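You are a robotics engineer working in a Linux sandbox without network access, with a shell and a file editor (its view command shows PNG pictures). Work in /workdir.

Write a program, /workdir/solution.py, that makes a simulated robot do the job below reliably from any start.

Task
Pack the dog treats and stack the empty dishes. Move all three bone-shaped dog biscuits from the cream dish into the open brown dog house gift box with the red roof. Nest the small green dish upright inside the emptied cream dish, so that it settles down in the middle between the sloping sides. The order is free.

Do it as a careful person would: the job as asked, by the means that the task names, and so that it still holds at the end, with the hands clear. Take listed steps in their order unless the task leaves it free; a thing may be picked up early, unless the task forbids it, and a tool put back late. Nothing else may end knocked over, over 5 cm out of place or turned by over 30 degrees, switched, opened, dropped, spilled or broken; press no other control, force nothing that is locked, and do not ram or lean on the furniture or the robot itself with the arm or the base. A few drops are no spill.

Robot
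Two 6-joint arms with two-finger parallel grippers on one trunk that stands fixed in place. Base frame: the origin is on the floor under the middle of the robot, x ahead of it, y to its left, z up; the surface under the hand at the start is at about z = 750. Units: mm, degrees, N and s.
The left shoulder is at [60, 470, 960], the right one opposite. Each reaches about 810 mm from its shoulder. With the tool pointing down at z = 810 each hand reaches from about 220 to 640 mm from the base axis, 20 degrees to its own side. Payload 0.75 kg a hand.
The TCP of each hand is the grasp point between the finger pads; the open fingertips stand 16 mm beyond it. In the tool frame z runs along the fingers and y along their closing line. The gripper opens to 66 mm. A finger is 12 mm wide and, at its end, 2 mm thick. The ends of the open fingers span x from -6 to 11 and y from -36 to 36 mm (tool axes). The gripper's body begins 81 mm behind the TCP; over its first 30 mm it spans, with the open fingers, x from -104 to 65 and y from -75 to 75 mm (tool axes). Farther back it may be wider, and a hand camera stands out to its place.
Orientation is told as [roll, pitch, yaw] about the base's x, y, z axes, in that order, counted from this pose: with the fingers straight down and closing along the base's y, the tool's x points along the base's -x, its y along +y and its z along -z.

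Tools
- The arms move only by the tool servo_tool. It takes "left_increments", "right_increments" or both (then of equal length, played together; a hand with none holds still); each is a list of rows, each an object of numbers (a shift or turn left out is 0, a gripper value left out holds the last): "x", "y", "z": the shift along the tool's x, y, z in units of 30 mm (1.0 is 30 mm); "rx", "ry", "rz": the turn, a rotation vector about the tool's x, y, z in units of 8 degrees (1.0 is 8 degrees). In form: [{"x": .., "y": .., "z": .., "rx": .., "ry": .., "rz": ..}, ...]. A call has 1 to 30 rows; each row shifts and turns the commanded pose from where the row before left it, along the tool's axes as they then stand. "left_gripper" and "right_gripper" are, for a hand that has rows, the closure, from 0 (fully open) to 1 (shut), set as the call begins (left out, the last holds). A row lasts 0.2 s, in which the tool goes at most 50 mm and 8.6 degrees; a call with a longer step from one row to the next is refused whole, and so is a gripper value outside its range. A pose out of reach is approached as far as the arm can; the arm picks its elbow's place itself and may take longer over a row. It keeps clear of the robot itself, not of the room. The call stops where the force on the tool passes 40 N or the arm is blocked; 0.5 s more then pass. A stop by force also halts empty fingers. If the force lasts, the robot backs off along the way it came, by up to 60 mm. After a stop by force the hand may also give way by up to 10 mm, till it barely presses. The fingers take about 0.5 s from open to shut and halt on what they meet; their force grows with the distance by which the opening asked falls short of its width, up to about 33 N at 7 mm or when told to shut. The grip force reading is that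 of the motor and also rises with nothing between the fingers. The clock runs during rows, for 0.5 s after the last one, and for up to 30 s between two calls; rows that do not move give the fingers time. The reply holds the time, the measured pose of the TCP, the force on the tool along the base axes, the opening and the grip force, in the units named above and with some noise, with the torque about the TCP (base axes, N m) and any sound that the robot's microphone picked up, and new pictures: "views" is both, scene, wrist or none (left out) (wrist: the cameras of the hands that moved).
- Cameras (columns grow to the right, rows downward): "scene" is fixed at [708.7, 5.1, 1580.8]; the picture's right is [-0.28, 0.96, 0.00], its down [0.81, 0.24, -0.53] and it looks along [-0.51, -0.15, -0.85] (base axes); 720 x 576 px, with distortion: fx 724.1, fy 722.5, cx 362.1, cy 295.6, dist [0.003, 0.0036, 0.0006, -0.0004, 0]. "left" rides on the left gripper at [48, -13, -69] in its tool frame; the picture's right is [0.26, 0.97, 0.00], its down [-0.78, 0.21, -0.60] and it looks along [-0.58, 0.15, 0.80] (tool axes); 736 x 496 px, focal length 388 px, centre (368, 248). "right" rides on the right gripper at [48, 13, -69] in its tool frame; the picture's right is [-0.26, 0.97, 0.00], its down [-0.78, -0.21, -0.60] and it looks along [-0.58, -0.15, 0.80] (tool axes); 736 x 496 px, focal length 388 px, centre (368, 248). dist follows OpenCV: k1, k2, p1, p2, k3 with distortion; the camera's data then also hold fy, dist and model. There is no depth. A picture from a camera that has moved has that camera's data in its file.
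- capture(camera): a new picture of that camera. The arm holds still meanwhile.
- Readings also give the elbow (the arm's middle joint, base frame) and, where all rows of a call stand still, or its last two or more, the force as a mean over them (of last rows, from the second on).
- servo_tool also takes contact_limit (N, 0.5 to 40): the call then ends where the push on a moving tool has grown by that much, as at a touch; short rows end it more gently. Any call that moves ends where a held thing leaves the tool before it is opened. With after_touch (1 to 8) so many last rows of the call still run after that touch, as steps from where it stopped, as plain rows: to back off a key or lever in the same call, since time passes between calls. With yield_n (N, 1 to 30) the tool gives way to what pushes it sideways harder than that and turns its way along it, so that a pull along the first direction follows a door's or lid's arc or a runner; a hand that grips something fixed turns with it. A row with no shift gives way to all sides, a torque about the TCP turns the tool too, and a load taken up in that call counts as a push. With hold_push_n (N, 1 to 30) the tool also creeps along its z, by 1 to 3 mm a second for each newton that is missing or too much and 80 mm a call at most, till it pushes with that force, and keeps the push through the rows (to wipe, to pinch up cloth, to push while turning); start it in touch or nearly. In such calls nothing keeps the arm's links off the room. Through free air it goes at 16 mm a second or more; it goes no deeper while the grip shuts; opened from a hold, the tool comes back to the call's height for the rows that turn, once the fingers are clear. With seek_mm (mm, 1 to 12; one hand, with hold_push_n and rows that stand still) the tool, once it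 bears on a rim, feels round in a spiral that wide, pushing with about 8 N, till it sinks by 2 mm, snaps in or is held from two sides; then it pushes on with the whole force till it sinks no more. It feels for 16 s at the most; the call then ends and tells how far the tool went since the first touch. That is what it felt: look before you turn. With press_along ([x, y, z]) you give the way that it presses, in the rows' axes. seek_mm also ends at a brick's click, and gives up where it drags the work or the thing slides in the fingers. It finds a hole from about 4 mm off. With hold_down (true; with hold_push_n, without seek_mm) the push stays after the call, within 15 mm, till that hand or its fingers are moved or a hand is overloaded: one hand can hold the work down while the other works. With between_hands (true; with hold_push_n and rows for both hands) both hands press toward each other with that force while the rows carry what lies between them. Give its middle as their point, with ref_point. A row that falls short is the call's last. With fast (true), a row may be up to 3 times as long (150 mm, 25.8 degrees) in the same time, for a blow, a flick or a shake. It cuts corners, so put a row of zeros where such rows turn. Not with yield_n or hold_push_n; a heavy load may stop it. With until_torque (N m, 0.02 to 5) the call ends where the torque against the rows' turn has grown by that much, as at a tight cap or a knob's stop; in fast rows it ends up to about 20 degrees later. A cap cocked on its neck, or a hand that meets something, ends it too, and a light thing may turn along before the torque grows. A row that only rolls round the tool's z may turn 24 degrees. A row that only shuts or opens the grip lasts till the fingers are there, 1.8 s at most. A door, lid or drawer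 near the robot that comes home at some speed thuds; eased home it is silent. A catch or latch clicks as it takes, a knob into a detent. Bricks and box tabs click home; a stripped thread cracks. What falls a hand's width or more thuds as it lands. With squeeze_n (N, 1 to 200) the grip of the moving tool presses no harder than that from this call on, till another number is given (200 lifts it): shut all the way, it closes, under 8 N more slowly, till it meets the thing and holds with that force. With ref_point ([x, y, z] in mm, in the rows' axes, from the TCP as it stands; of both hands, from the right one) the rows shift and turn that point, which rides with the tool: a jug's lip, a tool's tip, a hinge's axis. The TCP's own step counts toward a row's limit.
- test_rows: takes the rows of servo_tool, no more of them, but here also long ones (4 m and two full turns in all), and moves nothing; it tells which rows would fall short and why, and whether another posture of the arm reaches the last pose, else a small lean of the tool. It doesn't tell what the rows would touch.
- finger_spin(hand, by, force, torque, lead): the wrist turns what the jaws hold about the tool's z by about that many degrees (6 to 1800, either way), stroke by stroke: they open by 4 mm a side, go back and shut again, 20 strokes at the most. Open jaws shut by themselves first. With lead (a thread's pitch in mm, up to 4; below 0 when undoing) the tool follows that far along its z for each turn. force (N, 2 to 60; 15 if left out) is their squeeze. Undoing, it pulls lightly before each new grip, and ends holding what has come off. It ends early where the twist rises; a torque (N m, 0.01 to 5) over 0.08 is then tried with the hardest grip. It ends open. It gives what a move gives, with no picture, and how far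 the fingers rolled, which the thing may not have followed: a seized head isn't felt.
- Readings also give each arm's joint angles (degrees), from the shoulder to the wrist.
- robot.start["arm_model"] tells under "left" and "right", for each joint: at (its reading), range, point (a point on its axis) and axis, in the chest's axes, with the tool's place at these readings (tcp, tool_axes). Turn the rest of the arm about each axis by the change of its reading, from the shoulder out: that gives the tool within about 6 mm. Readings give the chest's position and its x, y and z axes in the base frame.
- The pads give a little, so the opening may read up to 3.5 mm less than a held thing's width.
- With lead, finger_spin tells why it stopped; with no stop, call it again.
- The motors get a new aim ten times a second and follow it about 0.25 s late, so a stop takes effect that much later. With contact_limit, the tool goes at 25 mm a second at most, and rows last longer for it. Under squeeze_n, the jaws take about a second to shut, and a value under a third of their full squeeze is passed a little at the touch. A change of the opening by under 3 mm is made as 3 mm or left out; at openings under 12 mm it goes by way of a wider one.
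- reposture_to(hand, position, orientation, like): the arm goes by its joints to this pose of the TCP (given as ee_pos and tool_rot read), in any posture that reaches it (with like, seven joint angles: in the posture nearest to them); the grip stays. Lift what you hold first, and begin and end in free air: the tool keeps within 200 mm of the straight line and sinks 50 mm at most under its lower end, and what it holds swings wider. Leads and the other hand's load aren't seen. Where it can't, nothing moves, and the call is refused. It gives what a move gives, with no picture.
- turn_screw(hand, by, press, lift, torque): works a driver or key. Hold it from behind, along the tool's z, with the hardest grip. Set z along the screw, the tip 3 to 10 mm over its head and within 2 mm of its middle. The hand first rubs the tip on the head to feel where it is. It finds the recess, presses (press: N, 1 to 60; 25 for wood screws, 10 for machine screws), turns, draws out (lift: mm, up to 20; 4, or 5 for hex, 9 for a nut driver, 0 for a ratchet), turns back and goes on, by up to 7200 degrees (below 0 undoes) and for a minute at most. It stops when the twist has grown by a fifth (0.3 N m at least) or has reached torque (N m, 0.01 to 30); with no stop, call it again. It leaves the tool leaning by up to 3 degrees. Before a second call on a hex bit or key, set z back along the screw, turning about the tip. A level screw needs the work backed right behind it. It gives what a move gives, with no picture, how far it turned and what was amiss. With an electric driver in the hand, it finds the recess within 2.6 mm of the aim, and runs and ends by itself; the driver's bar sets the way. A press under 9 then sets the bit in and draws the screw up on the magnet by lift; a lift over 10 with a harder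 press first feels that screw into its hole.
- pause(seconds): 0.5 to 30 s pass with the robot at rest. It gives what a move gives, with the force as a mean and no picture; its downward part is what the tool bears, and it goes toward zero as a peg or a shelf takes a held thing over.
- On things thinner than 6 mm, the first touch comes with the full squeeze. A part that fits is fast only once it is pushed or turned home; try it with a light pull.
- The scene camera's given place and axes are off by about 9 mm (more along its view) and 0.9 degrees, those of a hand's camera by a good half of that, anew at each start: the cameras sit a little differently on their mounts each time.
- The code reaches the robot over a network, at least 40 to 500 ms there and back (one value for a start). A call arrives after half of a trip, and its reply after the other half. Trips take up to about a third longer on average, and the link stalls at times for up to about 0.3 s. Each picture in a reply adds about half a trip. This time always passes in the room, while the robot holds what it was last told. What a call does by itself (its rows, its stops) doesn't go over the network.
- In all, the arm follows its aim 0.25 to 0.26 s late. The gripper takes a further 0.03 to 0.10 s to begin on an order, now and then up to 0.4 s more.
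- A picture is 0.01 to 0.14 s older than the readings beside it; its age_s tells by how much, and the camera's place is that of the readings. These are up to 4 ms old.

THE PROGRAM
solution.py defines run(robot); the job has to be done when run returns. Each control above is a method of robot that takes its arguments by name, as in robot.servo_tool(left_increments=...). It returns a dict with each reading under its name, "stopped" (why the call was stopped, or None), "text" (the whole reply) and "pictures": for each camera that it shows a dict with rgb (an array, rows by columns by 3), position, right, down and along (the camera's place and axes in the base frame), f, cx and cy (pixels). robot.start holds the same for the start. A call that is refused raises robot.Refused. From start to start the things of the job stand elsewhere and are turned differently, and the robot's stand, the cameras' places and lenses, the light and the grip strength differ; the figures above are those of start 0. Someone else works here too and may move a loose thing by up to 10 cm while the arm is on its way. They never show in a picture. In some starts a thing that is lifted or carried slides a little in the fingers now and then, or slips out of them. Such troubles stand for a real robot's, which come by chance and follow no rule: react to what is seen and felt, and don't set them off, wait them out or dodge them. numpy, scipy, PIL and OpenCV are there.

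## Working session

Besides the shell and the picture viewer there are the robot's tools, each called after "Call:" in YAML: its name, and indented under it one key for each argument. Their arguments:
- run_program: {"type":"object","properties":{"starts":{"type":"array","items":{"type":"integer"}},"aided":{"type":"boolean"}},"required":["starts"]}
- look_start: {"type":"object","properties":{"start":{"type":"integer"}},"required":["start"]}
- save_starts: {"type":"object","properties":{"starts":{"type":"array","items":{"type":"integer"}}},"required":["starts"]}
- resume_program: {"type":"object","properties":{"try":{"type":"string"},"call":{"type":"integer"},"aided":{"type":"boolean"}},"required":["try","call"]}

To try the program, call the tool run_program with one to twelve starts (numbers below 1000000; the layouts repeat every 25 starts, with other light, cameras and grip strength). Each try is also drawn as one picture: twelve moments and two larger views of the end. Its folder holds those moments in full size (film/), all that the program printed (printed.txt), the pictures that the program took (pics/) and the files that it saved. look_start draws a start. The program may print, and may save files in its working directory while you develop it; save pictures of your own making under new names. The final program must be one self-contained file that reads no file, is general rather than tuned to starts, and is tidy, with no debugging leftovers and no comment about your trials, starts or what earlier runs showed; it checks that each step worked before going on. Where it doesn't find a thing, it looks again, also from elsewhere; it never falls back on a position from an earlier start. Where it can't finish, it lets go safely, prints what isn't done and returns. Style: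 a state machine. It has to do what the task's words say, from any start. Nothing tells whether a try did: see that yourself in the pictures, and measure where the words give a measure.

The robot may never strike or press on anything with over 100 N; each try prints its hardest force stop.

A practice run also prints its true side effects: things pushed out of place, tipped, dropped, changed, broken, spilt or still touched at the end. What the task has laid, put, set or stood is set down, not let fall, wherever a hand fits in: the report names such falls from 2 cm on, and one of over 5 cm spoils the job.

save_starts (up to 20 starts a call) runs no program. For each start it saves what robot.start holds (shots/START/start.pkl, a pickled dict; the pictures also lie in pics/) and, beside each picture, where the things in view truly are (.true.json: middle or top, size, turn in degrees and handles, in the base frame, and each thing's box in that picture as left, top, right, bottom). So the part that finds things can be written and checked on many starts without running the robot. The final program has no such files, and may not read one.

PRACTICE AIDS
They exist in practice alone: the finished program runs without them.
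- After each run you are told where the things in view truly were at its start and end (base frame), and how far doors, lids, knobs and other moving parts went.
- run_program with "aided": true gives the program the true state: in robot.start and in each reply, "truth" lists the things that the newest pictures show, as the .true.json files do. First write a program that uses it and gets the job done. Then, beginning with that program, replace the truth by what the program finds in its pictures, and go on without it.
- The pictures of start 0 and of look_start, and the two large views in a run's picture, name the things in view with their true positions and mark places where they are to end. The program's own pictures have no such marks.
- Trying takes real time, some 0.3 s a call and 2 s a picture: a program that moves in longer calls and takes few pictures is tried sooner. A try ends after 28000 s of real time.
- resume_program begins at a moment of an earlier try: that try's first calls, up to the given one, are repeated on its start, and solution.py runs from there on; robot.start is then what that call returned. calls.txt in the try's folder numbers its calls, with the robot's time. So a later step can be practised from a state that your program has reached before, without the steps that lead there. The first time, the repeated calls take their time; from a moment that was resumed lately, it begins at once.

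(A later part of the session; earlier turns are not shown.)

```bash
cd /workdir; cat src/40_plan.py src/45_table.py
```

```text
# ---------------------------------------------------------------------------- planning

# The hand in the tool frame. Fingers: z, x from, x to, y from, y to (y counted from the pad).
FINGER = np.array([(-73, -27, 29, 6, 27), (-50, -27, 29, 6, 27), (-36, -22, 21, 4.8, 23),
                   (-24, -15, 17, 3.7, 19), (16, -2, 10, 0, 2)], float)
# Rail, body and camera: x from, x to, half width in y, z from, z to.
BLOCKS = ((-32, 32, 75, -112, -72), (-104, 65, 75, -200, -81), (34, 66, 32, -81, -55))
PAD_X, TIP_Z = 4.0, 16.0
# How the fingers lean, and how far they reach down, on the green dish's wall.
PINCH_LEAN, PINCH_DEPTH = 22.0, 17.0
# The front edge of the robot's own stand.
STAND = np.array([(x, y, 835.0) for x in (110, 155) for y in range(-600, 601, 30)])
# The hand and a biscuit travel this high over the table.
TRAVEL_HEIGHT = BOX.TOP + 20
# Above this cost a plan is not carried out.
TOO_COSTLY = 150.0

Plan = namedtuple("Plan", "cost pose opening")


def gap_to_hand(tools, opening, points, body_margin=0.0):
    """For each tool pose, the distance from the hand to the nearest of the points."""
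    x, y, z = np.moveaxis(apply(inverse(tools), points), -1, 0)
    y, pad = abs(y), np.reshape(opening, (-1, 1)) / 2
    left, right, inner, outer = (np.interp(z, FINGER[:, 0], each) for each in FINGER.T[1:])
    gap = gap_to_block(0.95 * np.maximum(left - x, x - right), np.maximum(pad + inner - y, 0.92 * (y - pad - outer)),
                       np.maximum(z - TIP_Z, FINGER[0, 0] - z))
    for left, right, half, back, front in BLOCKS:
        body = gap_to_block(np.maximum(left - x, x - right), y - half, np.maximum(back - z, z - front))
        gap = np.minimum(gap, body - body_margin)
    return gap.min(axis=-1)


def gap_to_load(tools, load, points):
    if load is None:
        return np.full(len(tools), np.inf)
    return load.shape.gap_to(apply(inverse(tools @ load.pose), points)).min(axis=-1)


def clearance(arm, tools, opening, points, body_margin=0.0):
    return np.minimum(gap_to_hand(tools, opening, points, body_margin), gap_to_load(tools, arm.load, points))


def lowest(tools, load=None, opening=FULLY_OPEN):
    """The height over the table of the lowest point of hand and load; with no opening, without the fingers."""
    corners = [np.array([(x, side * half, z) for *xs, half, _, z in BLOCKS for x in xs for side in (1, -1)])]
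    corners += [] if opening is None else Fingers(opening).both
    corners += [apply(load.pose, load.shape.solid[::5])] if load else []
    return apply(tools, np.concatenate(corners))[..., 2].min(axis=-1) - TABLE_Z


def nearby(points, pose, radius):
    return np.concatenate([points[apart(frame(points), pose) < radius], STAND[:1]])


def search(cost, starts, widths, rounds, size=64):
    """The cheapest parameters found by drawing ever more narrowly around each start."""
    random, best = np.random.default_rng(0), (np.inf, None)
    for middle in np.array(starts, float):
        spread = np.array(widths, float)
        for _ in range(rounds):
            tries = np.vstack([middle, middle + spread * random.standard_normal((size, len(middle)))])
            costs = cost(tries)
            best = min(best, (costs.min(), tries[costs.argmin()]), key=lambda entry: entry[0])
            elite = tries[np.argsort(costs)[:size // 7]]
            middle, spread = elite.mean(axis=0), 0.6 * elite.std(axis=0) + 0.4 * spread
    return best


def plan_pick(arm, biscuit, obstacles):
    """A grip on a biscuit, by its ends or else by its waist, with the fingertips just off what it lies on."""
    obstacles, spine = nearby(obstacles, biscuit, 260), axes(biscuit)[:, 0]
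    plans = []
    for closing, width, dislike in ((spine, BISCUIT.LENGTH, 0), (unit(np.cross(UP, spine)), 2 * BISCUIT.WAIST + 2, 25)):
        down = unit(closing * closing[2] - UP)
        for way in (closing, -closing):
            square = frame(place(biscuit), np.stack([np.cross(way, down), way, down], 1))

            def poses(tries):
                lean, x, y, _ = tries.T
                depth = (2.6 - 5 * abs(np.sin(np.radians(lean)))) / np.cos(np.radians(np.clip(lean, -60, 60)))
                return square @ frame(rotation=turn(y=lean)) @ frame(np.stack([x - PAD_X, y, depth - TIP_Z], 1))

            def cost(tries):
                tools, (lean, x, y, slack) = poses(tries), tries.T
                gap = np.min([gap_to_hand(backed(tools, back), width + slack, obstacles, 14) for back in (0, 12)], 0)
                return (dislike + arm.strain(tools) + arm.strain(backed(tools, 50))
                        + 0.03 * arm.wrist_travel(tools, arm.pose) + 0.04 * lean ** 2 + 3 * x ** 2 + 0.2 * y ** 2
                        + excess(4, gap) ** 2 + 30 * excess(0.5, gap) + 5 * excess(30, lowest(tools, opening=None))
                        + 0.1 * slack + 2 * excess(6, slack / 2 - abs(y)) ** 2)

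            if not plans or min(plan.cost for plan in plans) > dislike:
                least, found = search(cost, [(0, 0, 0, 12)], (14, 0.7, 1, 2), 8, 42)
                plans.append(Plan(least, poses(found[None])[0], width + found[3]))
    return min(plans, key=lambda plan: plan.cost)


def plan_release(arm, box, held, width, obstacles):
    """The lowest pose in the box's opening from which a held biscuit drops clear of the walls."""
    load, opening = Load(BISCUIT, held), width + 7
    obstacles, rims = nearby(obstacles, box, 260)[::2], apply(box, BOX.solid[BOX.solid[:, 2] > 30])
    grip = frame(-place(held))
    spin = -bearing(DOWN @ axes(held)[:, 0])
    way = apply(inverse(box), arm.linkage.shoulder)
    lean = np.degrees(np.arcsin(np.clip((length(way[:2]) - arm.stretch + 20) / 200, 0, 0.85)))
    lean = lean * unit(np.cross(UP, way))[:2]

    def poses(tries):
        rotation = turn(tries[:, 3], tries[:, 4]) @ turn(z=tries[:, 5]) @ DOWN
        return box @ frame(tries[:, :3], rotation) @ grip

    def cost(tries):
        tools = poses(tries)
        gap = np.min([np.minimum(gap_to_hand(backed(tools, back), opening, rims, 8),
                                 gap_to_load(backed(tools, back), load, rims) - 0.5) for back in (0, 14, 30)], axis=0)
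        x, y, z = np.moveaxis(apply(inverse(box) @ tools @ held, BISCUIT.solid), -1, 0)
        under_roof = np.maximum(-y, 0.7 * (BOX.RIDGE - y - z))
        inside = np.minimum(np.minimum(BOX.HALF_WIDTH - abs(x), y + BOX.HALF_DEPTH), under_roof).min(axis=-1)
        return (0.5 * tries[:, 2] + 0.1 * length(tries[:, 3:5]) + arm.strain(tools) + arm.strain(backed(tools, 60))
                + 14 * excess(5.5, gap) + 8 * excess(7, inside) + 5 * excess(34, z.min(axis=-1))
                + 3 * excess(15, gap_to_hand(tools, opening, obstacles))
                + 3 * excess(40, lowest(tools, opening=None)) + 0.015 * arm.wrist_travel(tools, arm.pose))

    starts = [(0, -15, 85, *lean, spin + flip) for flip in (0, 180)]
    least, found = search(cost, starts, (5, 5, 18, 12, 12, 8), 16)
    return Plan(least, poses(found[None])[0], opening)


def plan_pinch(arm, dish, nest, obstacles):
    """The easiest grip on the green dish's wall, and the pose in which that grip holds it in the nest."""
    step, cramped = 8.0, apart(dish, nest) < GREEN.radius + CREAM.radius
    opening, depth = (12, PINCH_DEPTH - 3) if cramped else (24, PINCH_DEPTH)
    side, spin = np.meshgrid(np.arange(0, 360, step), (-90, 90))
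    rims = frame((GREEN.radius - 0.8, 0, GREEN.height), turn(y=PINCH_LEAN) @ turn(z=spin.ravel()) @ DOWN)
    grips = frame(rotation=turn(z=side.ravel())) @ rims @ frame((-PAD_X, 0, depth - TIP_Z))
    less_in_view = spin * arm.side > 0
    dish = dish @ frame(rotation=turn(z=-yaw_of(dish)))

    def costs_at(pose, opening=4):
        tools, near = pose @ grips, nearby(obstacles, pose, 260)
        gap = np.min([gap_to_hand(backed(tools, back), opening, near, 30) for back in (0, 25, 50)], axis=0)
        costs = (arm.strain(tools) + arm.strain(backed(tools, 60)) + 1.5 * excess(5, gap) + 6 * excess(-15, gap)
                 + 2 * excess(4, gap_to_hand(tools, opening, near)) ** 2
                 + 0.1 * abs(arm.linkage.joints(tools)[:, 3]) + 5 * excess(3, lowest(tools, opening=opening)))
        return costs.reshape(side.shape)

    way = shifted(line_between(dish, nest, 6)[1:-1], CREAM.height * UP)
    stations = [costs_at(dish, opening), *map(costs_at, way), costs_at(nest)]

    def totals(steps):
        """The cost of each grip if the dish is turned by so many steps on the way."""
        first, *between, last = (np.roll(costs, -round(steps * k / 5), axis=1) for k, costs in enumerate(stations))
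        return (first + last + 0.5 * np.max(between, axis=0) + 0.6 * abs(steps) + 15 * less_in_view).ravel()

    steps = min(range(-12, 13), key=lambda steps: totals(steps).min())
    grip = grips[totals(steps).argmin()]
    return Plan(totals(steps).min(), dish @ grip, opening), nest @ frame(rotation=turn(z=step * steps)) @ grip


def plan_look(arm, points, like, obstacles):
    """A pose at travelling height, turned about like another, whose camera has the points in free view."""
    middle, view = points.mean(axis=0), arm.view()
    lean, spin = np.reshape(np.meshgrid(np.arange(0, 56, 5.0), np.arange(0, 360, 20.0)), (2, -1))
    rotations = turn(z=bearing(middle - arm.linkage.shoulder)) @ turn(y=-lean) @ turn(z=spin) @ DOWN
    rotations = np.concatenate([rotations, axes(like)[None]])
    pixels = np.array([(u, v) for u in range(130, 611, 80) for v in (95, 130, 170)], float)
    sights = view.rays(pixels) @ axes(arm.pose)
    offsets = np.concatenate([place(arm.mount) + distance * sights for distance in (210, 260, 330)])
    tools = (frame(middle, rotations)[:, None] @ frame(-offsets)).reshape(-1, 4, 4)
    costs = (arm.strain(tools) + 0.25 * length(turn_between(like, tools)) + 0.15 * length(place(tools) - middle)
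             + 3 * excess(TRAVEL_HEIGHT, lowest(tools, arm.load)))
    tools, costs = (each[np.argsort(costs)[:1200]] for each in (tools, costs))
    eyes = place(tools @ arm.mount)
    slant = np.degrees(np.arccos(unit(eyes - middle)[:, 2]))
    shown = view.shows(view.project(apply(arm.pose @ inverse(tools), points)))
    costs += 150 * (1 - shown.mean(axis=1)) + 0.6 * excess(slant, 25) + 3 * excess(STAND[:, 0].max() + 40, eyes[:, 0])
    costs += 3 * excess(30, clearance(arm, tools, FULLY_OPEN, obstacles[::4]))
    return arm.within_reach(tools[costs.argmin()])


def plan_way(arm, goal, obstacles):
    """A way up, across and down that keeps the travelling height and stays clear of the obstacles."""
    for height in TRAVEL_HEIGHT + np.arange(0, 160, 20):
        first, second = (arm.within_reach(shifted(pose, excess(height, lowest(pose, arm.load)) * UP))
                         for pose in (arm.pose, goal))
        over = arm.joint_way(first, second)
        if lowest(over, arm.load).min() > TRAVEL_HEIGHT - 8 and clearance(arm, over, FULLY_OPEN, obstacles).min() > 15:
            break
    return np.concatenate([line_between(arm.pose, first), over, line_between(second, goal)])


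def plan_low_way(arm, start, goal, obstacles):
    """The straight way for a held thing, bent sideways as far as is needed to pass the obstacles."""
    held = line_between(start @ arm.load.pose, goal @ arm.load.pose, 40)
    aside = np.sin(np.linspace(0, np.pi, 40))[:, None] * unit(np.cross(UP, place(held[-1]) - place(held[0])))
    bends = np.arange(-140, 141, 20)
    ways = [shifted(held, bend * aside) @ inverse(arm.load.pose) for bend in bends]
    costs = [np.mean(arm.strain(way) + excess(20, clearance(arm, way, arm.opening, obstacles, 5)) ** 2)
             for way in ways]
    return ways[np.argmin(costs + 0.1 * abs(bends))]


# ---------------------------------------------------------------------------- what is where

WORK_MIDDLE, WORK_RADIUS, BISCUIT_RADIUS = np.array([450.0, -40.0, TABLE_Z]), 430.0, 320.0


class Table:
    """The poses of the things as last seen, and what the fixed camera adds to them."""

    def __init__(self, robot):
        self.robot = robot
        self.things, self.biscuits = {}, []
        self.dismissed = []
        self.cast = colour_cast(robot.start["pictures"]["scene"])
        self.shift, self.aligned = np.zeros(3), False

    def obstacles(self, *left_out):
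        solids = [apply(pose, shape.solid) for shape, pose in self.things.items() if shape not in left_out]
        return np.concatenate([STAND] + solids)

    def dish_under(self, pose, dishes=(GREEN, CREAM)):
        inside = (dish for dish in dishes if dish in self.things and apart(self.things[dish], pose) < dish.radius - 6)
        return next(inside, None)

    def floor_under(self, pose, dishes=(GREEN, CREAM)):
        dish = self.dish_under(pose, dishes)
        return place(self.things[dish])[2] + dish.floor if dish else TABLE_Z

    def dishes_apart(self, green):
        return apart(green, self.things[CREAM]) if CREAM in self.things else np.inf

    def may_lean(self, shape, pose):
        """Whether this is the green dish, at a place where it would rest on the cream dish's side."""
        return shape is GREEN and 10 < self.dishes_apart(pose) < GREEN.radius + CREAM.radius - 5

    def standing(self, view, dish, seen):
        """The pose of a dish that is seen there and stands level on what is under it."""
        pose = upright(*(apply(seen, dish.height * UP) - dish.height * UP))
        return view.slid_to(pose, self.floor_under(pose, [CREAM] if dish is GREEN else []))

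    def free_spot(self, near, radius):
        """The nearest place on the table at which a thing of that radius is clear of the others."""
        spots = frame(level_grid(place(near), 140, TABLE_Z, 10).reshape(-1, 3))
        others = np.array([*self.things.values(), *frame(STAND)])
        gap = apart(spots[:, None], others).min(axis=1) - radius - CREAM.radius
        return spots[np.argmin(apart(spots, near) + 20 * excess(10, gap))]

    # -- the fixed camera

    def scene(self, reply=None):
        picture = (reply or self.robot.capture(camera="scene"))["pictures"]["scene"]
        return View(picture, shifted(camera_pose(picture), self.shift), self.cast)

    def align(self, view, shape):
        """Shift the fixed camera so that it agrees with what a hand has just seen of a thing."""
        found = find(view, shape, place(self.things[shape]), 45, (15, 15, 12, 0.5, 0.5, 15))
        if found and found[0].support > 0.8 and found[0].shown > 0.8:
            correction = place(self.things[shape]) - place(found[0].pose)
            self.shift, self.aligned = self.shift + correction, True
            view.pose = shifted(view.pose, correction)

    def watch(self, view, shapes):
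        """Take over from the fixed camera the things that are new or that have been moved."""
        height_doubt, limit = (3, 20) if self.aligned else (12, 45)
        for shape in shapes:
            found = find(view, shape, WORK_MIDDLE, WORK_RADIUS, (15, 15, height_doubt, 0.5, 0.5, 15))
            seen = next((each for each in found if not self.is_dismissed(shape, each.pose)), None)
            known = self.things.get(shape)
            if seen and (known is None or seen.support > 0.75 and differs(shape, known, seen.pose, limit)):
                self.things[shape] = upright(*place(seen.pose)[:2], yaw=yaw_of(seen.pose))

    def survey(self, reply=None):
        view = self.scene(reply)
        self.watch(view, (BOX, CREAM, GREEN))
        found = self.find_biscuits(view, WORK_MIDDLE, BISCUIT_RADIUS)
        self.biscuits = [pose for pose in found if not self.is_dismissed(BISCUIT, pose)]

    def is_dismissed(self, shape, pose):
        """Whether a hand has looked for such a thing at that place in vain."""
        return any(other is shape and apart(pose, at) < 15 for other, at in self.dismissed)

    # -- biscuits

    def find_biscuits(self, view, near, radius, height_doubt=1.0):
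        """The biscuits outside the box that a picture shows, lying flat, aslant or on edge."""
        if BOX in self.things:
            view.hide(apply(self.things[BOX], BOX.corners), border=4)
        sightings = []
        for guess in BISCUIT.guesses(view, near, radius):
            guess = view.slid_to(guess, self.floor_under(guess) + BISCUIT.THICKNESS / 2)
            best = fit(view, BISCUIT, guess, (5, 5, height_doubt, 0.3, 0.3, 15), BISCUIT.REACH)
            if best.support < 0.85:
                for other in (guess, guess @ frame((0, 0, 4), turn(x=90))):
                    loose = fit(view, BISCUIT, shifted(other, 3 * UP), (5, 5, 5, 12, 12, 15), BISCUIT.REACH)
                    best = max(best, loose._replace(support=loose.support - 0.1), key=merit)
            sightings.append(best)
        return [each.pose for each in distinct(view, BISCUIT, sightings)]

    def forget_biscuits(self, around, radius):
        self.biscuits = [pose for pose in self.biscuits if apart(pose, around) > radius]

    def update_biscuits(self, view, around, radius):
        """Replace the known biscuits around a pose by those that the picture shows there."""
        found = self.find_biscuits(view, place(around), radius)
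        self.forget_biscuits(around, radius)
        self.biscuits = found + [pose for pose in self.biscuits if all(apart(pose, other) > 14 for other in found)]
        return found


def differs(shape, first, second, limit):
    return apart(first, second) > limit or shape is BOX and length(turn_between(first, second)) > 0.7 * limit
```

```bash
cd /workdir; cat src/48_hand.py
```

```text
# ---------------------------------------------------------------------------- the hands at work

class Hand(Arm):
    """An arm among the things on the table: it looks at them, closes in on them and holds them."""

    def __init__(self, robot, hand, table):
        super().__init__(robot, hand)
        self.table, self.things = table, table.things
        self.plan = self.way_out = self.gripped = None
        self.setbacks = 0

    # -- getting about

    def travel(self, goal, run_in=0.0, **options):
        """Go over the things to a pose, the last run_in along the fingers."""
        before = self.within_reach(backed(goal, run_in))
        way = np.concatenate([plan_way(self, before, self.table.obstacles()), line_between(before, goal)])
        self.follow(way, 90 if self.load or run_in else 140, **options)

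    def park(self):
        if apart(self.pose, self.home) > 20:
            self.travel(self.home)

    def at_height(self, pose, height):
        """The pose, raised or lowered till the load is that high over the table."""
        bottom = apply(pose @ self.load.pose, self.load.shape.solid)[:, 2].min()
        return shifted(pose, (TABLE_Z + height - bottom) * UP)

    def level_over(self, spot, height, like):
        """The pose, turned about like another, that holds the dish level at a height over a spot."""
        turns = np.arange(-60, 61, 4)
        dishes = frame((*place(spot)[:2], TABLE_Z), turn(z=yaw_of(like @ self.load.pose) + turns))
        low = dishes @ inverse(self.load.pose)
        strain = np.maximum(self.strain(low), self.strain(shifted(low, 45 * UP)))
        gap = gap_to_hand(low, self.opening, self.table.obstacles(CREAM))
        return shifted(low[np.argmin(excess(strain, 12) + 2 * excess(25, gap) + 0.4 * abs(turns))], height * UP)

    def carry_to(self, spot, height, like, **options):
        """Bring the dish to a height, and then level over a spot."""
        start = self.at_height(self.pose, height)
        across = plan_low_way(self, start, self.level_over(spot, height, like), self.table.obstacles(CREAM))
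        self.follow(np.concatenate([line_between(self.pose, start), across]), 50, **options)

    def advance(self, standoff, speed=50, **options):
        """Join the line along which the fingers come to the planned pose, and follow it to a standoff."""
        goal = self.plan.pose
        bend = backed(goal, 0.35 * standoff - 0.65 * place(inverse(goal) @ self.pose)[2])
        self.follow(lines_through(self.pose, bend, backed(goal, standoff)), speed, **options)

    def arrive(self):
        """The last stretch, in two parts so that the second mends the first's error."""
        self.advance(11)
        self.advance(0, 25)
        if length(place(self.pose) - place(self.plan.pose)) > 6.5:
            raise Setback("something is in the way of the fingers")

    def withdraw(self, **options):
        way_out, self.way_out = self.way_out, None
        if way_out is not None:
            self.follow(line_between(self.pose, way_out), 50, **options)

    def close_in(self, thing, relocate, *standoffs):
        """Stop at each standoff before the planned pose, and let the plan follow the thing as seen from there."""
        relative, opening = inverse(thing) @ self.plan.pose, None if self.load else self.plan.opening
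        self.travel(backed(self.plan.pose, standoffs[0]), 30, look="wrist", opening=opening)
        for standoff in standoffs:
            for looks in range(3):
                if length(place(self.pose) - place(backed(self.plan.pose, standoff))) > 6:
                    self.advance(standoff, look="wrist")
                elif looks:
                    break
                thing = relocate(thing)
                self.plan = self.plan._replace(pose=thing @ relative)
                self.way_out = backed(self.plan.pose, standoffs[0])
        return thing

    # -- looking

    def look_at(self, points, like=None, look="wrist"):
        self.travel(plan_look(self, points, self.pose if like is None else like, self.table.obstacles()), look=look)

    def spot(self, shape, near, radius=140):
        """Find the box or a dish in the newest picture and note its pose; gives the sighting, or None."""
        view, table = self.view(), self.table
        tilt = 4.0 if not self.levelled else 10.0 if table.may_lean(shape, near) else 1.5
        found = find(view, shape, place(near), radius, (15, 15, 8, tilt, tilt, 15))
        if not found or found[0].support < 0.6:
            return None
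        seen = found[0].pose
        if shape is BOX:
            self.things[BOX], self.levelled = self.level_by(seen), True
        else:
            self.things[shape] = seen if table.may_lean(shape, seen) else table.standing(view, shape, seen)
        return found[0]

    def inspect(self, shape, like=None):
        """Look at the box or a dish from above, till it is seen whole or where it was expected."""
        table = self.table
        for _ in range(3):
            expected = self.things[shape]
            self.look_at(apply(expected, shape.landmarks), like, look="both")
            seen, scene = self.spot(shape, expected), table.scene(self.reply)
            if seen:
                table.align(scene, shape)
            table.watch(scene, [each for each in self.things if not (seen and each is shape)])
            if seen and (seen.shown > 0.9 or apart(expected, self.things[shape]) < 25):
                return self.things[shape]
            if self.things[shape] is expected:
                break
        table.dismissed.append((shape, self.things.pop(shape)))
        raise Lost(f"the {shape.name} is not where it was expected", expected)

    def see_again(self, shape, tilt=1.5):
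        """Note the pose of the box or a dish in a picture taken from close by; False if it isn't there."""
        expected = self.things[shape]
        seen = find_again(self.view(), shape, expected, (6, 6, 3, tilt, tilt, 3), ring(10, 0, 6))
        if seen is None or differs(shape, expected, seen, 25):
            return False
        self.things[shape] = seen
        return True

    def relocate(self, shape, tilt=1.5):
        if not self.see_again(shape, tilt):
            raise Setback(f"the {shape.name} is no longer where it was")
        return self.things[shape]

    def relocate_biscuit(self, expected):
        """The pose of a biscuit seen from close by. The dish that it lies in shows how far the hand has drifted."""
        dish, leeway = self.table.dish_under(expected), 22
        before = self.things.get(dish)
        if dish and self.see_again(dish):
            expected, leeway = shifted(expected, place(self.things[dish]) - place(before)), 8
        found = self.table.find_biscuits(self.view(), place(expected), leeway + 4, height_doubt=4.0)
        found = [BISCUIT.nearest_twin(pose, expected) for pose in found]
        misses = [apart(pose, expected) + 0.2 * abs(turn_between(expected, pose)[2]) for pose in found]
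        if min(misses, default=np.inf) > leeway:
            raise Setback("the biscuit is no longer where it was")
        return found[np.argmin(misses)]

    # -- holding

    def grip(self, shape, pose, squeeze):
        self.send(rests=7, opening=0, squeeze_n=squeeze)
        self.load = self.gripped = Load(shape, inverse(self.plan.pose) @ pose)
        self.things.pop(shape, None)

    def let_go(self, opening):
        self.forget_load()
        self.send(rests=4, opening=opening)

    def forget_load(self):
        """The held thing is taken to lie where it was last held."""
        if self.load.shape is GREEN:
            self.things[GREEN] = upright(*place(self.pose @ self.load.pose)[:2])
        self.load = None

    def has_lost_load(self):
        return "left the tool" in (self.reply["stopped"] or "") or self.opening < self.load.shape.LEAST_OPENING

    def measure_load(self):
        """See how the held thing sits in the fingers, in which it may have slid; False if it isn't seen there."""
        shape, held = self.gripped
        slides = shape.REACH * np.array([[0.8], [-0.8], [1.6], [2.4]]) * axes(self.pose)[:, 2]
        seen = find_again(self.view(with_load=True), shape, self.pose @ held, (4, 4, 4, 7, 7, 7), slides)
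        if seen is None or abs(shape.gap_to(apply(inverse(seen) @ self.pose, (PAD_X, 0, TIP_Z - 4)))) > 9:
            return False
        self.load = Load(shape, inverse(self.pose) @ seen)
        return True

    def pinch_depth(self):
        """How far below the held dish's rim the fingertips reach."""
        return GREEN.height - apply(inverse(self.load.pose), (PAD_X, 0, TIP_Z))[2]

    def set_down(self, goal):
        """Lower the load straight to a pose in which it rests, open the fingers and draw them out."""
        self.way_out = self.pose
        try:
            self.follow(line_between(self.pose, shifted(goal, 10 * UP)), 40)
            self.follow(line_between(self.pose, goal), 20)
        except Setback:
            if self.has_lost_load() or length(place(self.pose) - place(goal)) > 15:
                raise
        self.way_out = backed(self.pose, 45)
        self.let_go(self.opening + 8)
        self.withdraw()
```

```bash
cd /workdir; cat src/50_job.py; cat dev/around.sh dev/debug_tail.py
```

```text
# ---------------------------------------------------------------------------- the job

BISCUIT_COUNT, BISCUIT_SQUEEZE, FULL_SQUEEZE = 3, 12, 200
# The green dish is carried low over the table, and lifted just over the cream dish's rim.
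CARRY_HEIGHT, CROSSING_HEIGHT = 24.0, CREAM.height + 9
# A thing is set down by aiming this far below what it is to stand on.
PRESS = 1.5
# Places that the hands look at when something is missing.
SEARCH_PLACES = [upright(x, y) for x in (290, 420, 550) for y in (-320, -190, -60, 70, 200)]


class Job:
    """The state machine. Each state is a method that returns the next state, or None at the end."""

    STEPS_ALLOWED, SETBACKS_ALLOWED, STEPS_TO_GIVE_UP = 160, 16, 10

    def __init__(self, robot):
        self.robot, self.table = robot, Table(robot)
        self.things = self.table.things
        self.hands = [Hand(robot, hand, self.table) for hand in ("right", "left")]
        self.hand = self.hands[0]
        self.target = self.nest_pose = self.nested = None
        self.packed = self.nestings = 0
        self.unsearched, self.giving_up = list(SEARCH_PLACES), False

    def run(self):
        state, steps_left, setbacks = self.begin, self.STEPS_ALLOWED, 0
        while state and steps_left:
            try:
                state = state()
            except (Setback, self.robot.Refused) as setback:
                print(f"Setback: {setback}")
                if isinstance(setback, Lost):
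                    self.search_from(setback.last_seen)
                self.hand.setbacks += 1
                state, setbacks = self.recover, setbacks + 1
            steps_left -= 1
            if state and not self.giving_up and (not steps_left or setbacks > self.SETBACKS_ALLOWED):
                state, steps_left, self.giving_up = self.recover, self.STEPS_TO_GIVE_UP, True
        self.report()

    def report(self):
        missing = max(BISCUIT_COUNT - self.packed, len(self.table.biscuits))
        if self.table.biscuits:
            print(f"Not done: {missing} of the biscuits still to be packed.")
        elif missing:
            print(f"Not confirmed: {missing} of the biscuits not seen to go into the box, and not found outside it.")
        if not self.is_nested():
            print("Not done: the green dish is not nested in the cream dish.")
        elif not missing:
            print("Done: the biscuits are in the box and the green dish is nested in the cream dish.")

    def is_nested(self):
        """Whether the dishes have been seen nested, and not been seen elsewhere since."""
        return self.nested is not None and all(self.things.get(dish) is pose for dish, pose in self.nested.items())

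    def search_from(self, pose):
        """Set up a search that begins at the cream dish and then spreads from a pose."""
        self.unsearched = sorted(SEARCH_PLACES, key=lambda other: apart(other, pose))
        if CREAM in self.things:
            self.unsearched.insert(0, self.things[CREAM])

    def use_easiest(self, costs):
        """Take the hand for which a step costs least. One at work is kept on, unless it keeps failing."""
        def dislike(hand):
            at_work = hand is self.hand and hand.levelled
            return costs[hand] + 100 * excess(costs[hand], TOO_COSTLY) + 30 * excess(hand.setbacks, 2) - 15 * at_work

        easiest, other = sorted(self.hands, key=dislike)
        other.park()
        self.hand = easiest
        return easiest

    # -- finding out what to do

    def begin(self):
        self.table.survey(self.robot.start)
        return self.choose if len(self.things) == 3 and self.table.biscuits else self.survey

    def survey(self):
        """Get the hands out of the way and see what is where."""
        self.hand.park()
        for hand in self.hands:
            hand.park()
        self.table.survey()
        return self.choose

    def choose(self):
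        if self.giving_up:
            return None
        if self.unsearched and (len(self.things) < 3 or self.packed < BISCUIT_COUNT and not self.table.biscuits):
            return self.search
        if self.table.biscuits and BOX in self.things:
            return self.reach_biscuit
        if any(self.table.dish_under(pose) for pose in self.table.biscuits):
            return None
        if GREEN in self.things and CREAM in self.things and not self.is_nested():
            return self.check_dishes
        return self.survey if apart(self.hand.pose, self.hand.home) > 20 else None

    def search(self):
        """Look for what is missing at the next place, with the nearer hand's camera."""
        at = self.unsearched.pop(0)
        hand = self.use_easiest({hand: apart(hand.home, at) / 15 for hand in self.hands})
        hand.look_at(place(at) + ring(85, 0, 12), look="both")
        missing = [shape for shape in (BOX, CREAM, GREEN) if shape not in self.things and not hand.spot(shape, at)]
        self.table.watch(self.table.scene(hand.reply), missing)
        self.table.update_biscuits(hand.view(), at, 110)
        return self.choose

    # -- the biscuits

    def plan_packing(self, hand, biscuit):
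        pick = plan_pick(hand, biscuit, self.table.obstacles())
        held = inverse(pick.pose) @ biscuit
        return pick, plan_release(hand, self.things[BOX], held, BISCUIT.width_along(held), self.table.obstacles(BOX))

    def reach_biscuit(self):
        table, expected = self.table, self.table.biscuits[0]
        plans = {hand: self.plan_packing(hand, expected) for hand in self.hands}
        hand = self.use_easiest({hand: pick.cost + release.cost for hand, (pick, release) in plans.items()})
        pick, release = plans[hand]
        if release.cost > TOO_COSTLY:
            raise Setback("the box is out of reach")
        around, dish = expected, table.dish_under(expected)
        if dish:
            table.forget_biscuits(self.things[dish], dish.radius + 20)
        if not hand.levelled:
            hand.inspect(BOX, release.pose)
        if dish:
            around = hand.inspect(dish, pick.pose)
        else:
            hand.look_at(place(expected) + ring(50, 0, 12), pick.pose)
        found = table.update_biscuits(hand.view(), around, 80)
        if not found:
            table.dismissed.append((BISCUIT, expected))
            raise Lost("there is no biscuit where one was expected", expected)

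        def plan_for(biscuit):
            others = [apply(other, BISCUIT.solid) for other in found if other is not biscuit]
            return plan_pick(hand, biscuit, np.concatenate([table.obstacles(), *others])), biscuit

        hand.plan, biscuit = min(map(plan_for, found), key=lambda option: option[0].cost)
        if hand.plan.cost > TOO_COSTLY:
            raise Setback("there is no safe grip on the biscuit")
        self.target = hand.close_in(biscuit, hand.relocate_biscuit, 45)
        table.forget_biscuits(biscuit, 1)
        return self.take_biscuit

    def take_biscuit(self):
        hand = self.hand
        hand.arrive()
        hand.grip(BISCUIT, self.target, BISCUIT_SQUEEZE)
        hand.withdraw(look="wrist")
        if hand.has_lost_load():
            raise Setback("the fingers closed on nothing")
        if not hand.measure_load() and abs(hand.opening - BISCUIT.width_along(hand.load.pose)) > 5:
            return self.put_down
        return self.reach_box

    def find_box(self):
        self.hand.inspect(BOX)
        self.hand.measure_load()
        return self.reach_box

    def reach_box(self):
        hand, held = self.hand, self.hand.load.pose
        hand.plan = plan_release(hand, self.things[BOX], held, hand.opening + 1.5, self.table.obstacles(BOX))
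        if hand.plan.cost > TOO_COSTLY:
            return self.put_down

        def relocate(_):
            hand.measure_load()
            if length(apply(hand.load.pose, BISCUIT.solid) - apply(held, BISCUIT.solid)).max() > 4.5:
                raise Setback("the biscuit has slid in the fingers")
            return hand.relocate(BOX)

        over_roof = (BOX.TOP + 12 - lowest(hand.plan.pose, hand.load)) / -hand.plan.pose[2, 2]
        hand.close_in(self.things[BOX], relocate, np.clip(over_roof, 45, 110), 22)
        return self.release_biscuit

    def release_biscuit(self):
        hand = self.hand
        hand.arrive()
        if hand.has_lost_load():
            raise Setback("the biscuit has slipped out")
        hand.let_go(hand.plan.opening)
        self.search_from(self.things[BOX])
        hand.withdraw(look="wrist")
        strays = self.table.find_biscuits(hand.view(), place(hand.relocate(BOX)), 100)
        if not all(map(self.table.dish_under, strays)):
            raise Setback("a biscuit lies beside the box")
        self.packed, hand.setbacks = self.packed + 1, 0
        return self.choose if self.table.biscuits else self.survey

    # -- the dishes

    def plan_nesting(self, hand):
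        nest = upright(*place(self.things[CREAM])[:2], TABLE_Z + CREAM.floor)
        return plan_pinch(hand, self.things[GREEN], nest, self.table.obstacles(GREEN))

    def check_dishes(self):
        """See whether the green dish sits in the middle of the cream dish, or else whether that is empty."""
        plans = {hand: self.plan_nesting(hand) for hand in self.hands}
        hand = self.use_easiest({hand: pinch.cost for hand, (pinch, _) in plans.items()})
        if not hand.levelled and BOX in self.things:
            hand.inspect(BOX)
        cream = hand.inspect(CREAM, plans[hand][1])
        if hand.spot(GREEN, cream, 30) and apart(self.things[GREEN], cream) < min(3.5 + 1.5 * self.nestings, 9):
            self.nested = {dish: self.things[dish] for dish in (GREEN, CREAM)}
            return self.survey
        return self.choose if self.table.update_biscuits(hand.view(), cream, 45) else self.reach_dish

    def reach_dish(self):
        hand = self.hand
        green = hand.inspect(GREEN, self.plan_nesting(hand)[0].pose)
        hand.plan, self.nest_pose = self.plan_nesting(hand)
        if hand.plan.cost > TOO_COSTLY:
            raise Setback("there is no safe grip on the green dish")
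        tilt = 5.0 if self.table.may_lean(GREEN, green) else 1.5
        self.target = hand.close_in(green, lambda _: hand.relocate(GREEN, tilt), 45)
        return self.take_dish

    def take_dish(self):
        hand = self.hand
        hand.arrive()
        hand.grip(GREEN, self.target, FULL_SQUEEZE)
        if not self.table.may_lean(GREEN, self.target):
            hand.rise += self.table.floor_under(self.target, [CREAM]) - place(self.target)[2]
        hand.way_out = hand.at_height(hand.pose, max(CARRY_HEIGHT, lowest(hand.pose, hand.load) + 8))
        hand.withdraw(look="wrist")
        self.check_dish_grip()
        return self.carry_dish

    def check_dish_grip(self):
        hand = self.hand
        if not hand.measure_load():
            raise Setback("the green dish is not in the fingers")
        if hand.pinch_depth() < 7:
            raise Setback("the green dish has slid too far in the fingers")

    def carry_dish(self):
        """Bring the green dish up to the side of the cream dish, and see that this still stands there."""
        hand, table, cream = self.hand, self.table, self.things[CREAM]
        goal = hand.level_over(cream, CARRY_HEIGHT, self.nest_pose)
        way = plan_low_way(hand, hand.pose, goal, table.obstacles(CREAM))
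        way = way[:np.argmax(apart(way @ hand.load.pose, cream) < GREEN.radius + CREAM.radius + 14)]
        if len(way) < 2:
            return self.centre_dish
        hand.follow(way, 60, look="both")
        self.target = hand.pose @ hand.load.pose
        table.watch(table.scene(hand.reply), (BOX, CREAM))
        self.check_dish_grip()
        return self.centre_dish if self.things[CREAM] is cream else self.carry_dish

    def centre_dish(self):
        """Lift the green dish over the rim and hold it above the middle."""
        hand, table = self.hand, self.table
        for _ in range(3):
            hand.carry_to(self.things[CREAM], CROSSING_HEIGHT, self.nest_pose, look="both")
            if not hand.measure_load():
                raise Setback("the green dish is not in the fingers")
            table.watch(table.scene(hand.reply), [CREAM])
            self.things[CREAM] = table.standing(hand.view(), CREAM, hand.relocate(CREAM, 0.5))
            if apart(hand.pose @ hand.load.pose, self.things[CREAM]) < 5:
                break
        return self.set_dish

    def set_dish(self):
        self.hand.set_down(self.hand.level_over(self.things[CREAM], CREAM.floor - PRESS, self.hand.pose))
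        self.nestings += 1
        return self.check_dishes

    # -- after a setback

    def recover(self):
        """Get clear of whatever the hand was at, and go on with what it holds or else from the start."""
        hand = self.hand
        if hand.load and hand.has_lost_load():
            self.search_from(hand.pose)
            self.table.dismissed.clear()
            hand.forget_load()
        hand.withdraw()
        if hand.load is None:
            return self.survey
        if hand.load.shape is BISCUIT and BOX in self.things and not self.giving_up:
            return self.find_box
        return self.put_down

    def put_down(self):
        """Set the load on a free part of the table, near the last place at which it was safe."""
        hand, table = self.hand, self.table
        if hand.load.shape is GREEN:
            spot = table.free_spot(self.target, GREEN.radius)
            if apart(hand.pose @ hand.load.pose, spot) > 10:
                hand.carry_to(spot, CROSSING_HEIGHT, hand.plan.pose)
            goal = hand.level_over(spot, -PRESS, hand.pose)
        else:
            spot = table.free_spot(self.target, BISCUIT.LENGTH)
            goal = hand.at_height(spot @ frame(rotation=DOWN), -PRESS)
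            hand.travel(shifted(goal, 40 * UP))
        hand.set_down(goal)
        table.dismissed.clear()
        self.search_from(spot)
        return self.survey


def run(robot):
    Job(robot).run()
#!/bin/bash
# around.sh RUN before after : the log around each setback
grep -h -B${2:-12} -A${3:-2} '^!! Setback' runs/$1*/log.txt | cut -c1-190


# ---- development logging
import pickle, time, traceback
np.set_printoptions(precision=1, suppress=True, linewidth=200)
LOG = []; TXT = []; CALLS = [0]; CUR = {}
_print = print
def say(*a): TXT.append(' '.join(str(x) for x in a))
def print(*a):
    say('!!', *a); _print(f'[{CALLS[0]}]', *[str(x)[:110] for x in a])
class Spy:
    def __init__(s, r): s.r = r; s.start = r.start; s.Refused = r.Refused; s.last = {}
    def __getattr__(s, n):
        def call(**k):
            o = getattr(s.r, n)(**k); CALLS[0] += 1
            t = o['text'].lower()
            if o['stopped'] or 'sound' in t or 'thud' in t: say('   TEXT', o['stopped'], [l for l in o['text'].split('\n') if 'sound' in l.lower() or 'thud' in l])
            if o.get('truth'):
                now = {}
                for t in o['truth']:
                    if t['name'] in ('dog biscuit', 'dog house gift box', 'bead dish', 'treat dish'): now.setdefault(t['name'][:9], []).append((*t['centre'], t.get('yaw'), t.get('tilt')))
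                new = {k: v for k, v in now.items() if s.last.get(k) != v}; s.last.update(now)
                if new: say('   truth', new)
            return o
        return call
def _state(name):
    f = getattr(Job, name)
    def g(s): say('##', name); return f(s)
    setattr(Job, name, g)
for _n in 'begin survey search reach_biscuit take_biscuit find_box reach_box release_biscuit check_dishes reach_dish take_dish carry_dish centre_dish set_dish recover put_down'.split():
    if hasattr(Job, _n): _state(_n)
_follow = Arm.follow
def follow(s, way, speed, **k):
    q0 = s.linkage.joints(s.reading)
    try: _follow(s, way, speed, **k)
    finally:
        q = s.linkage.joints(s.reading)
        say(f'[{CALLS[0]}] t={s.reply["time_s"]:.0f} {s.hand[0]} to', place(way[-1]), 'err', place(s.pose) - place(way[-1]), 'rot', length(turn_between(s.pose, way[-1])).round(1), 'q', q.round(), 'F', np.array(s.reply[s.hand + '_wrist_force']).round(), 'op', s.opening, s.reply[s.hand + '_grasp_force'])
        LOG.append(dict(kind='move', call=CALLS[0], hand=s.hand, way=s.linkage.joints(s.as_read(way)), q0=q0, q=q, aim=s.linkage.joints(s.aim), stopped=s.reply['stopped'], load=s.load and s.load.shape is GREEN, err=place(s.pose) - place(way[-1]), F=s.reply[s.hand + '_wrist_force'], speed=speed))
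Arm.follow = follow
_view = View.__init__
def vinit(s, picture, pose, cast):
    _view(s, picture, pose, cast); s.key = (int(np.asarray(picture['rgb'])[::7, ::7].astype(np.int64).sum())); s.cast = cast; s.call = CALLS[0]; s.scene = picture['rgb'].shape[0] > 520
View.__init__ = vinit
_fit = fit
NAMES = {BOX: 'BOX', CREAM: 'CREAM', GREEN: 'GREEN', BISCUIT: 'BISCUIT'}
FREE = {}
def fit(view, shape, guess, spread, reach):
    r = _fit(view, shape, guess, spread, reach)
    if shape in NAMES:
        free = None if view.scene else FREE.setdefault((view.key, int(view.free.sum())), np.packbits(view.free))
        LOG.append(dict(kind='fit', key=view.key, call=view.call, scene=view.scene, cast=view.cast, view=view.pose.copy(), name=NAMES[shape], guess=guess, pose=r.pose, support=r.support, shown=r.shown, spread=spread, reach=reach, free=free, tool=CUR['job'].hand.pose if 'job' in CUR else None))
    return r
def _tell(tag, shape, r, guess=None):
    say(f'      {tag} {NAMES[shape]} {place(r.pose)}', '' if guess is None else f'd {place(r.pose) - place(guess)}', f'yaw {yaw_of(r.pose):.1f} tilt {tilt_of(r.pose):.1f} sup {r.support:.2f} shown {r.shown:.2f}')
_distinct = distinct
def distinct(view, shape, sightings):
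    k = _distinct(view, shape, sightings)
    if not view.scene or shape is BISCUIT:
        for r in k: _tell('scene' if view.scene else 'found', shape, r)
        if not k and sightings: _tell('NONE; best', shape, max(sightings, key=merit))
    return k
_again = find_again
def find_again(view, shape, expected, spread, shifts):
    n = len(LOG); p = _again(view, shape, expected, spread, shifts)
    b = max((Sighting(l['pose'], l['support'], l['shown']) for l in LOG[n:]), key=merit)
    _tell(('again' if p is not None else 'AGAIN FAILED') + f' x{len(LOG) - n}', shape, b, expected); return p
_level = Arm.level_by
def level_by(s, seen):
    r = _level(s, seen); say('      level: skew', Rotation.from_matrix(s.skew).as_rotvec(degrees=True), 'rise', round(s.rise, 1), '->', place(r)); return r
Arm.level_by = level_by
_ml = Hand.measure_load
def ml(s):
    r = _ml(s); say('      load', r, place(s.load.pose), 'z', axes(s.load.pose)[:, 2] * 57.3, f'depth {s.pinch_depth():.1f}' if s.load.shape is GREEN else ''); return r
Hand.measure_load = ml
_ci = Hand.close_in
def ci(s, thing, rel, *so):
    say(f'   plan cost {s.plan.cost:.0f} at', place(s.plan.pose), 'lean', round(180 - tilt_of(s.plan.pose)), 'opening', round(s.plan.opening), 'standoffs', np.array(so)); return _ci(s, thing, rel, *so)
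Hand.close_in = ci
_watch = Table.watch
def watch(s, view, shapes):
    before = dict(s.things); _watch(s, view, shapes)
    for k, p in s.things.items():
        if before.get(k) is not p: say('      watch', NAMES[k], place(p), f'{yaw_of(p):.0f}', 'was', place(before[k]) if k in before else None)
Table.watch = watch
def dump():
    pickle.dump(LOG, open('log.pkl', 'wb')); open('log.txt', 'w').write('\n'.join(TXT) + '\n')
def run(robot):
    t0 = time.time()
    try:
        CUR['job'] = Job(Spy(robot)); CUR['job'].run()
    except Exception:
        say(traceback.format_exc()); _print(traceback.format_exc()[-900:])
    _print('calls', CALLS[0], 'real s', round(time.time() - t0), 'cpu s', round(time.process_time()))
    dump()
```

```bash
cd /workdir; ls runs | tail -30; dev/around.sh 014_start213 16 2
```

```text
012_start113
012_start114
012_start116
012_start117
012_start118
012_start119
013_start102
013_start105
013_start107
013_start108
013_start116
013_start117
013_start120
013_start121
013_start123
013_start124
013_start128
013_start134
014_start102
014_start124
014_start200
014_start201
014_start203
014_start206
014_start210
014_start212
014_start213
014_start215
014_start219
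014_start222
   truth {'bead dish': [(401.0, -259.0, 766.0, 36.0, 3)]}
   truth {'bead dish': [(400.0, -258.0, 789.0, 35.0, 2)]}
[53] t=154 r to [ 371.7 -221.5  802.4] err [-0.4  0.3 -0. ] rot 0.7 q [ 50.  27. 109. -31.  50.  26.] F [ -1.  -0. -10.] op 3.5 32.1
      again x5 GREEN [ 398.8 -253.3  776.4] d [-0.2  1.5  2. ] yaw -0.5 tilt 0.6 sup 0.81 shown 0.37
      load True [  3.1 -29.3  39.9] z [  0.7 -21.1 -53.3] depth 17.6
## carry_dish
   truth {'bead dish': [(401.0, -142.0, 787.0, 51.0, 2)]}
[54] t=157 r to [ 363.1 -111.8  801.4] err [-0.2 -1.9 -0.7] rot 0.1 q [ 59.  36.  93. -29.  54.  15.] F [ -7. -14.   2.] op 3.5 32.0
      again x5 GREEN [ 398.  -137.2  774.3] d [-0.7  1.3  1.8] yaw 15.3 tilt 1.0 sup 0.80 shown 0.37
      load True [  3.2 -29.2  40.2] z [  0.1 -21.2 -53.2] depth 17.4
## centre_dish
   truth {'bead dish': [(402.0, -16.0, 800.0, 68.0, 1)]}
[55] t=161 r to [357.4   1.4 817.5] err [ 0.5 -1.1 -2.8] rot 0.7 q [ 66.  47.  67. -25.  63.  -2.] F [ -5. -11.   4.] op 3.2 32.0
      again x1 GREEN [397.1 -11.7 788.5] d [-2.1  1.2  2.1] yaw 32.1 tilt 1.1 sup 0.99 shown 0.36
      load True [  3.3 -28.3  39.4] z [ -0.2 -21.3 -53.2] depth 17.8
      AGAIN FAILED x1 CREAM [398.2  -8.2 750.4] d [0.4 2.4 0.4] yaw -1.0 tilt 0.0 sup 1.00 shown 0.11
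!! Setback: the cream dish is no longer where it was
## recover
## put_down
--
   truth {'bead dish': [(402.0, -138.0, 766.0, 40.0, 4)]}
   truth {'bead dish': [(403.0, -137.0, 790.0, 40.0, 3)]}
[69] t=197 r to [ 360.4 -115.5  802.1] err [0.6 0.7 0.9] rot 0.4 q [ 59.  33.  97. -31.  49.  10.] F [ 2.  5. -8.] op 2.5 31.6
      again x1 GREEN [ 398.2 -131.8  777.4] d [-2.   2.   2.4] yaw -0.4 tilt 2.5 sup 0.88 shown 0.39
      load True [  2.9 -28.2  39.1] z [ -2.1 -20.5 -53.5] depth 17.6
## carry_dish
   truth {'bead dish': [(402.0, -135.0, 790.0, 40.0, 3)]}
[70] t=198 r to [ 361.  -111.8  803. ] err [-0.5 -0.7  0.5] rot 0.1 q [ 59.  33.  97. -31.  49.  10.] F [ -6. -13.   1.] op 2.2 32.4
      again x1 GREEN [ 397.7 -129.3  777.6] d [-2.1  1.9  2.2] yaw -0.1 tilt 2.6 sup 0.93 shown 0.39
      load True [  2.9 -28.1  39.2] z [ -2.4 -20.5 -53.4] depth 17.5
## centre_dish
   truth {'bead dish': [(405.0, -16.0, 800.0, 48.0, 1)]}
[71] t=203 r to [360.1   0.6 817.6] err [ 0.4 -0.9 -2.9] rot 0.5 q [ 65.  46.  70. -25.  59.  -1.] F [ -8. -20.   1.] op 2.2 32.0
      again x1 GREEN [399.6 -10.7 788. ] d [-2.1  1.6  2.2] yaw 7.8 tilt 0.2 sup 0.99 shown 0.39
      load True [  2.8 -28.2  39.4] z [ -1.9 -20.6 -53.4] depth 17.4
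      AGAIN FAILED x1 CREAM [398.1  -8.  750.1] d [-1.   1.6  0.1] yaw -0.4 tilt 0.0 sup 1.00 shown 0.10
!! Setback: the cream dish is no longer where it was
## recover
## put_down
--
      again x1 GREEN [ 398.9 -129.1  750.4] d [-0.9  0.6  0.4] yaw 0.0 tilt 0.4 sup 0.96 shown 0.59
## take_dish
[82] t=233 r to [ 355.7 -108.8  788.5] err [-2.  -0.  -1.2] rot 0.3 q [ 61.  35.  97. -32.  48.  12.] F [ -7. -11.   6.] op 24.2 0.0
[83] t=235 r to [ 359.6 -110.3  778.3] err [-0.4  0.7 -0.9] rot 0.4 q [ 60.  37.  96. -32.  47.  12.] F [ -7. -11.   5.] op 24.2 0.0
   truth {'bead dish': [(402.0, -132.0, 766.0, 42.0, 2)]}
   truth {'bead dish': [(403.0, -131.0, 786.0, 42.0, 2)]}
[85] t=238 r to [ 361.4 -108.6  802. ] err [ 1.   0.5 -3.4] rot 0.3 q [ 60.  35.  95. -31.  50.  10.] F [ -2.  -1. -10.] op 2.2 32.2
      again x1 GREEN [ 399.3 -125.4  773.4] d [-2.5  1.6  2.5] yaw 0.0 tilt 1.0 sup 0.90 shown 0.36
      load True [  3.4 -27.9  38.8] z [ -0.4 -21.7 -53. ] depth 18.4
## carry_dish
## centre_dish
   truth {'bead dish': [(403.0, -16.0, 800.0, 50.0, 2)]}
[86] t=242 r to [359.6   1.5 816.4] err [-0.3 -1.  -3.3] rot 0.7 q [ 66.  47.  68. -26.  62.  -1.] F [ -9. -20.   2.] op 2.2 31.8
      again x1 GREEN [398.5 -11.5 787.4] d [-2.5  1.1  2.1] yaw 8.0 tilt 0.6 sup 0.98 shown 0.35
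      load True [  3.5 -28.   39.3] z [ -0.3 -21.5 -53.1] depth 17.9
      AGAIN FAILED x1 CREAM [398.1  -8.1 750.2] d [-0.5  2.   0.2] yaw -0.2 tilt 0.0 sup 1.00 shown 0.10
!! Setback: the cream dish is no longer where it was
## recover
## put_down
```

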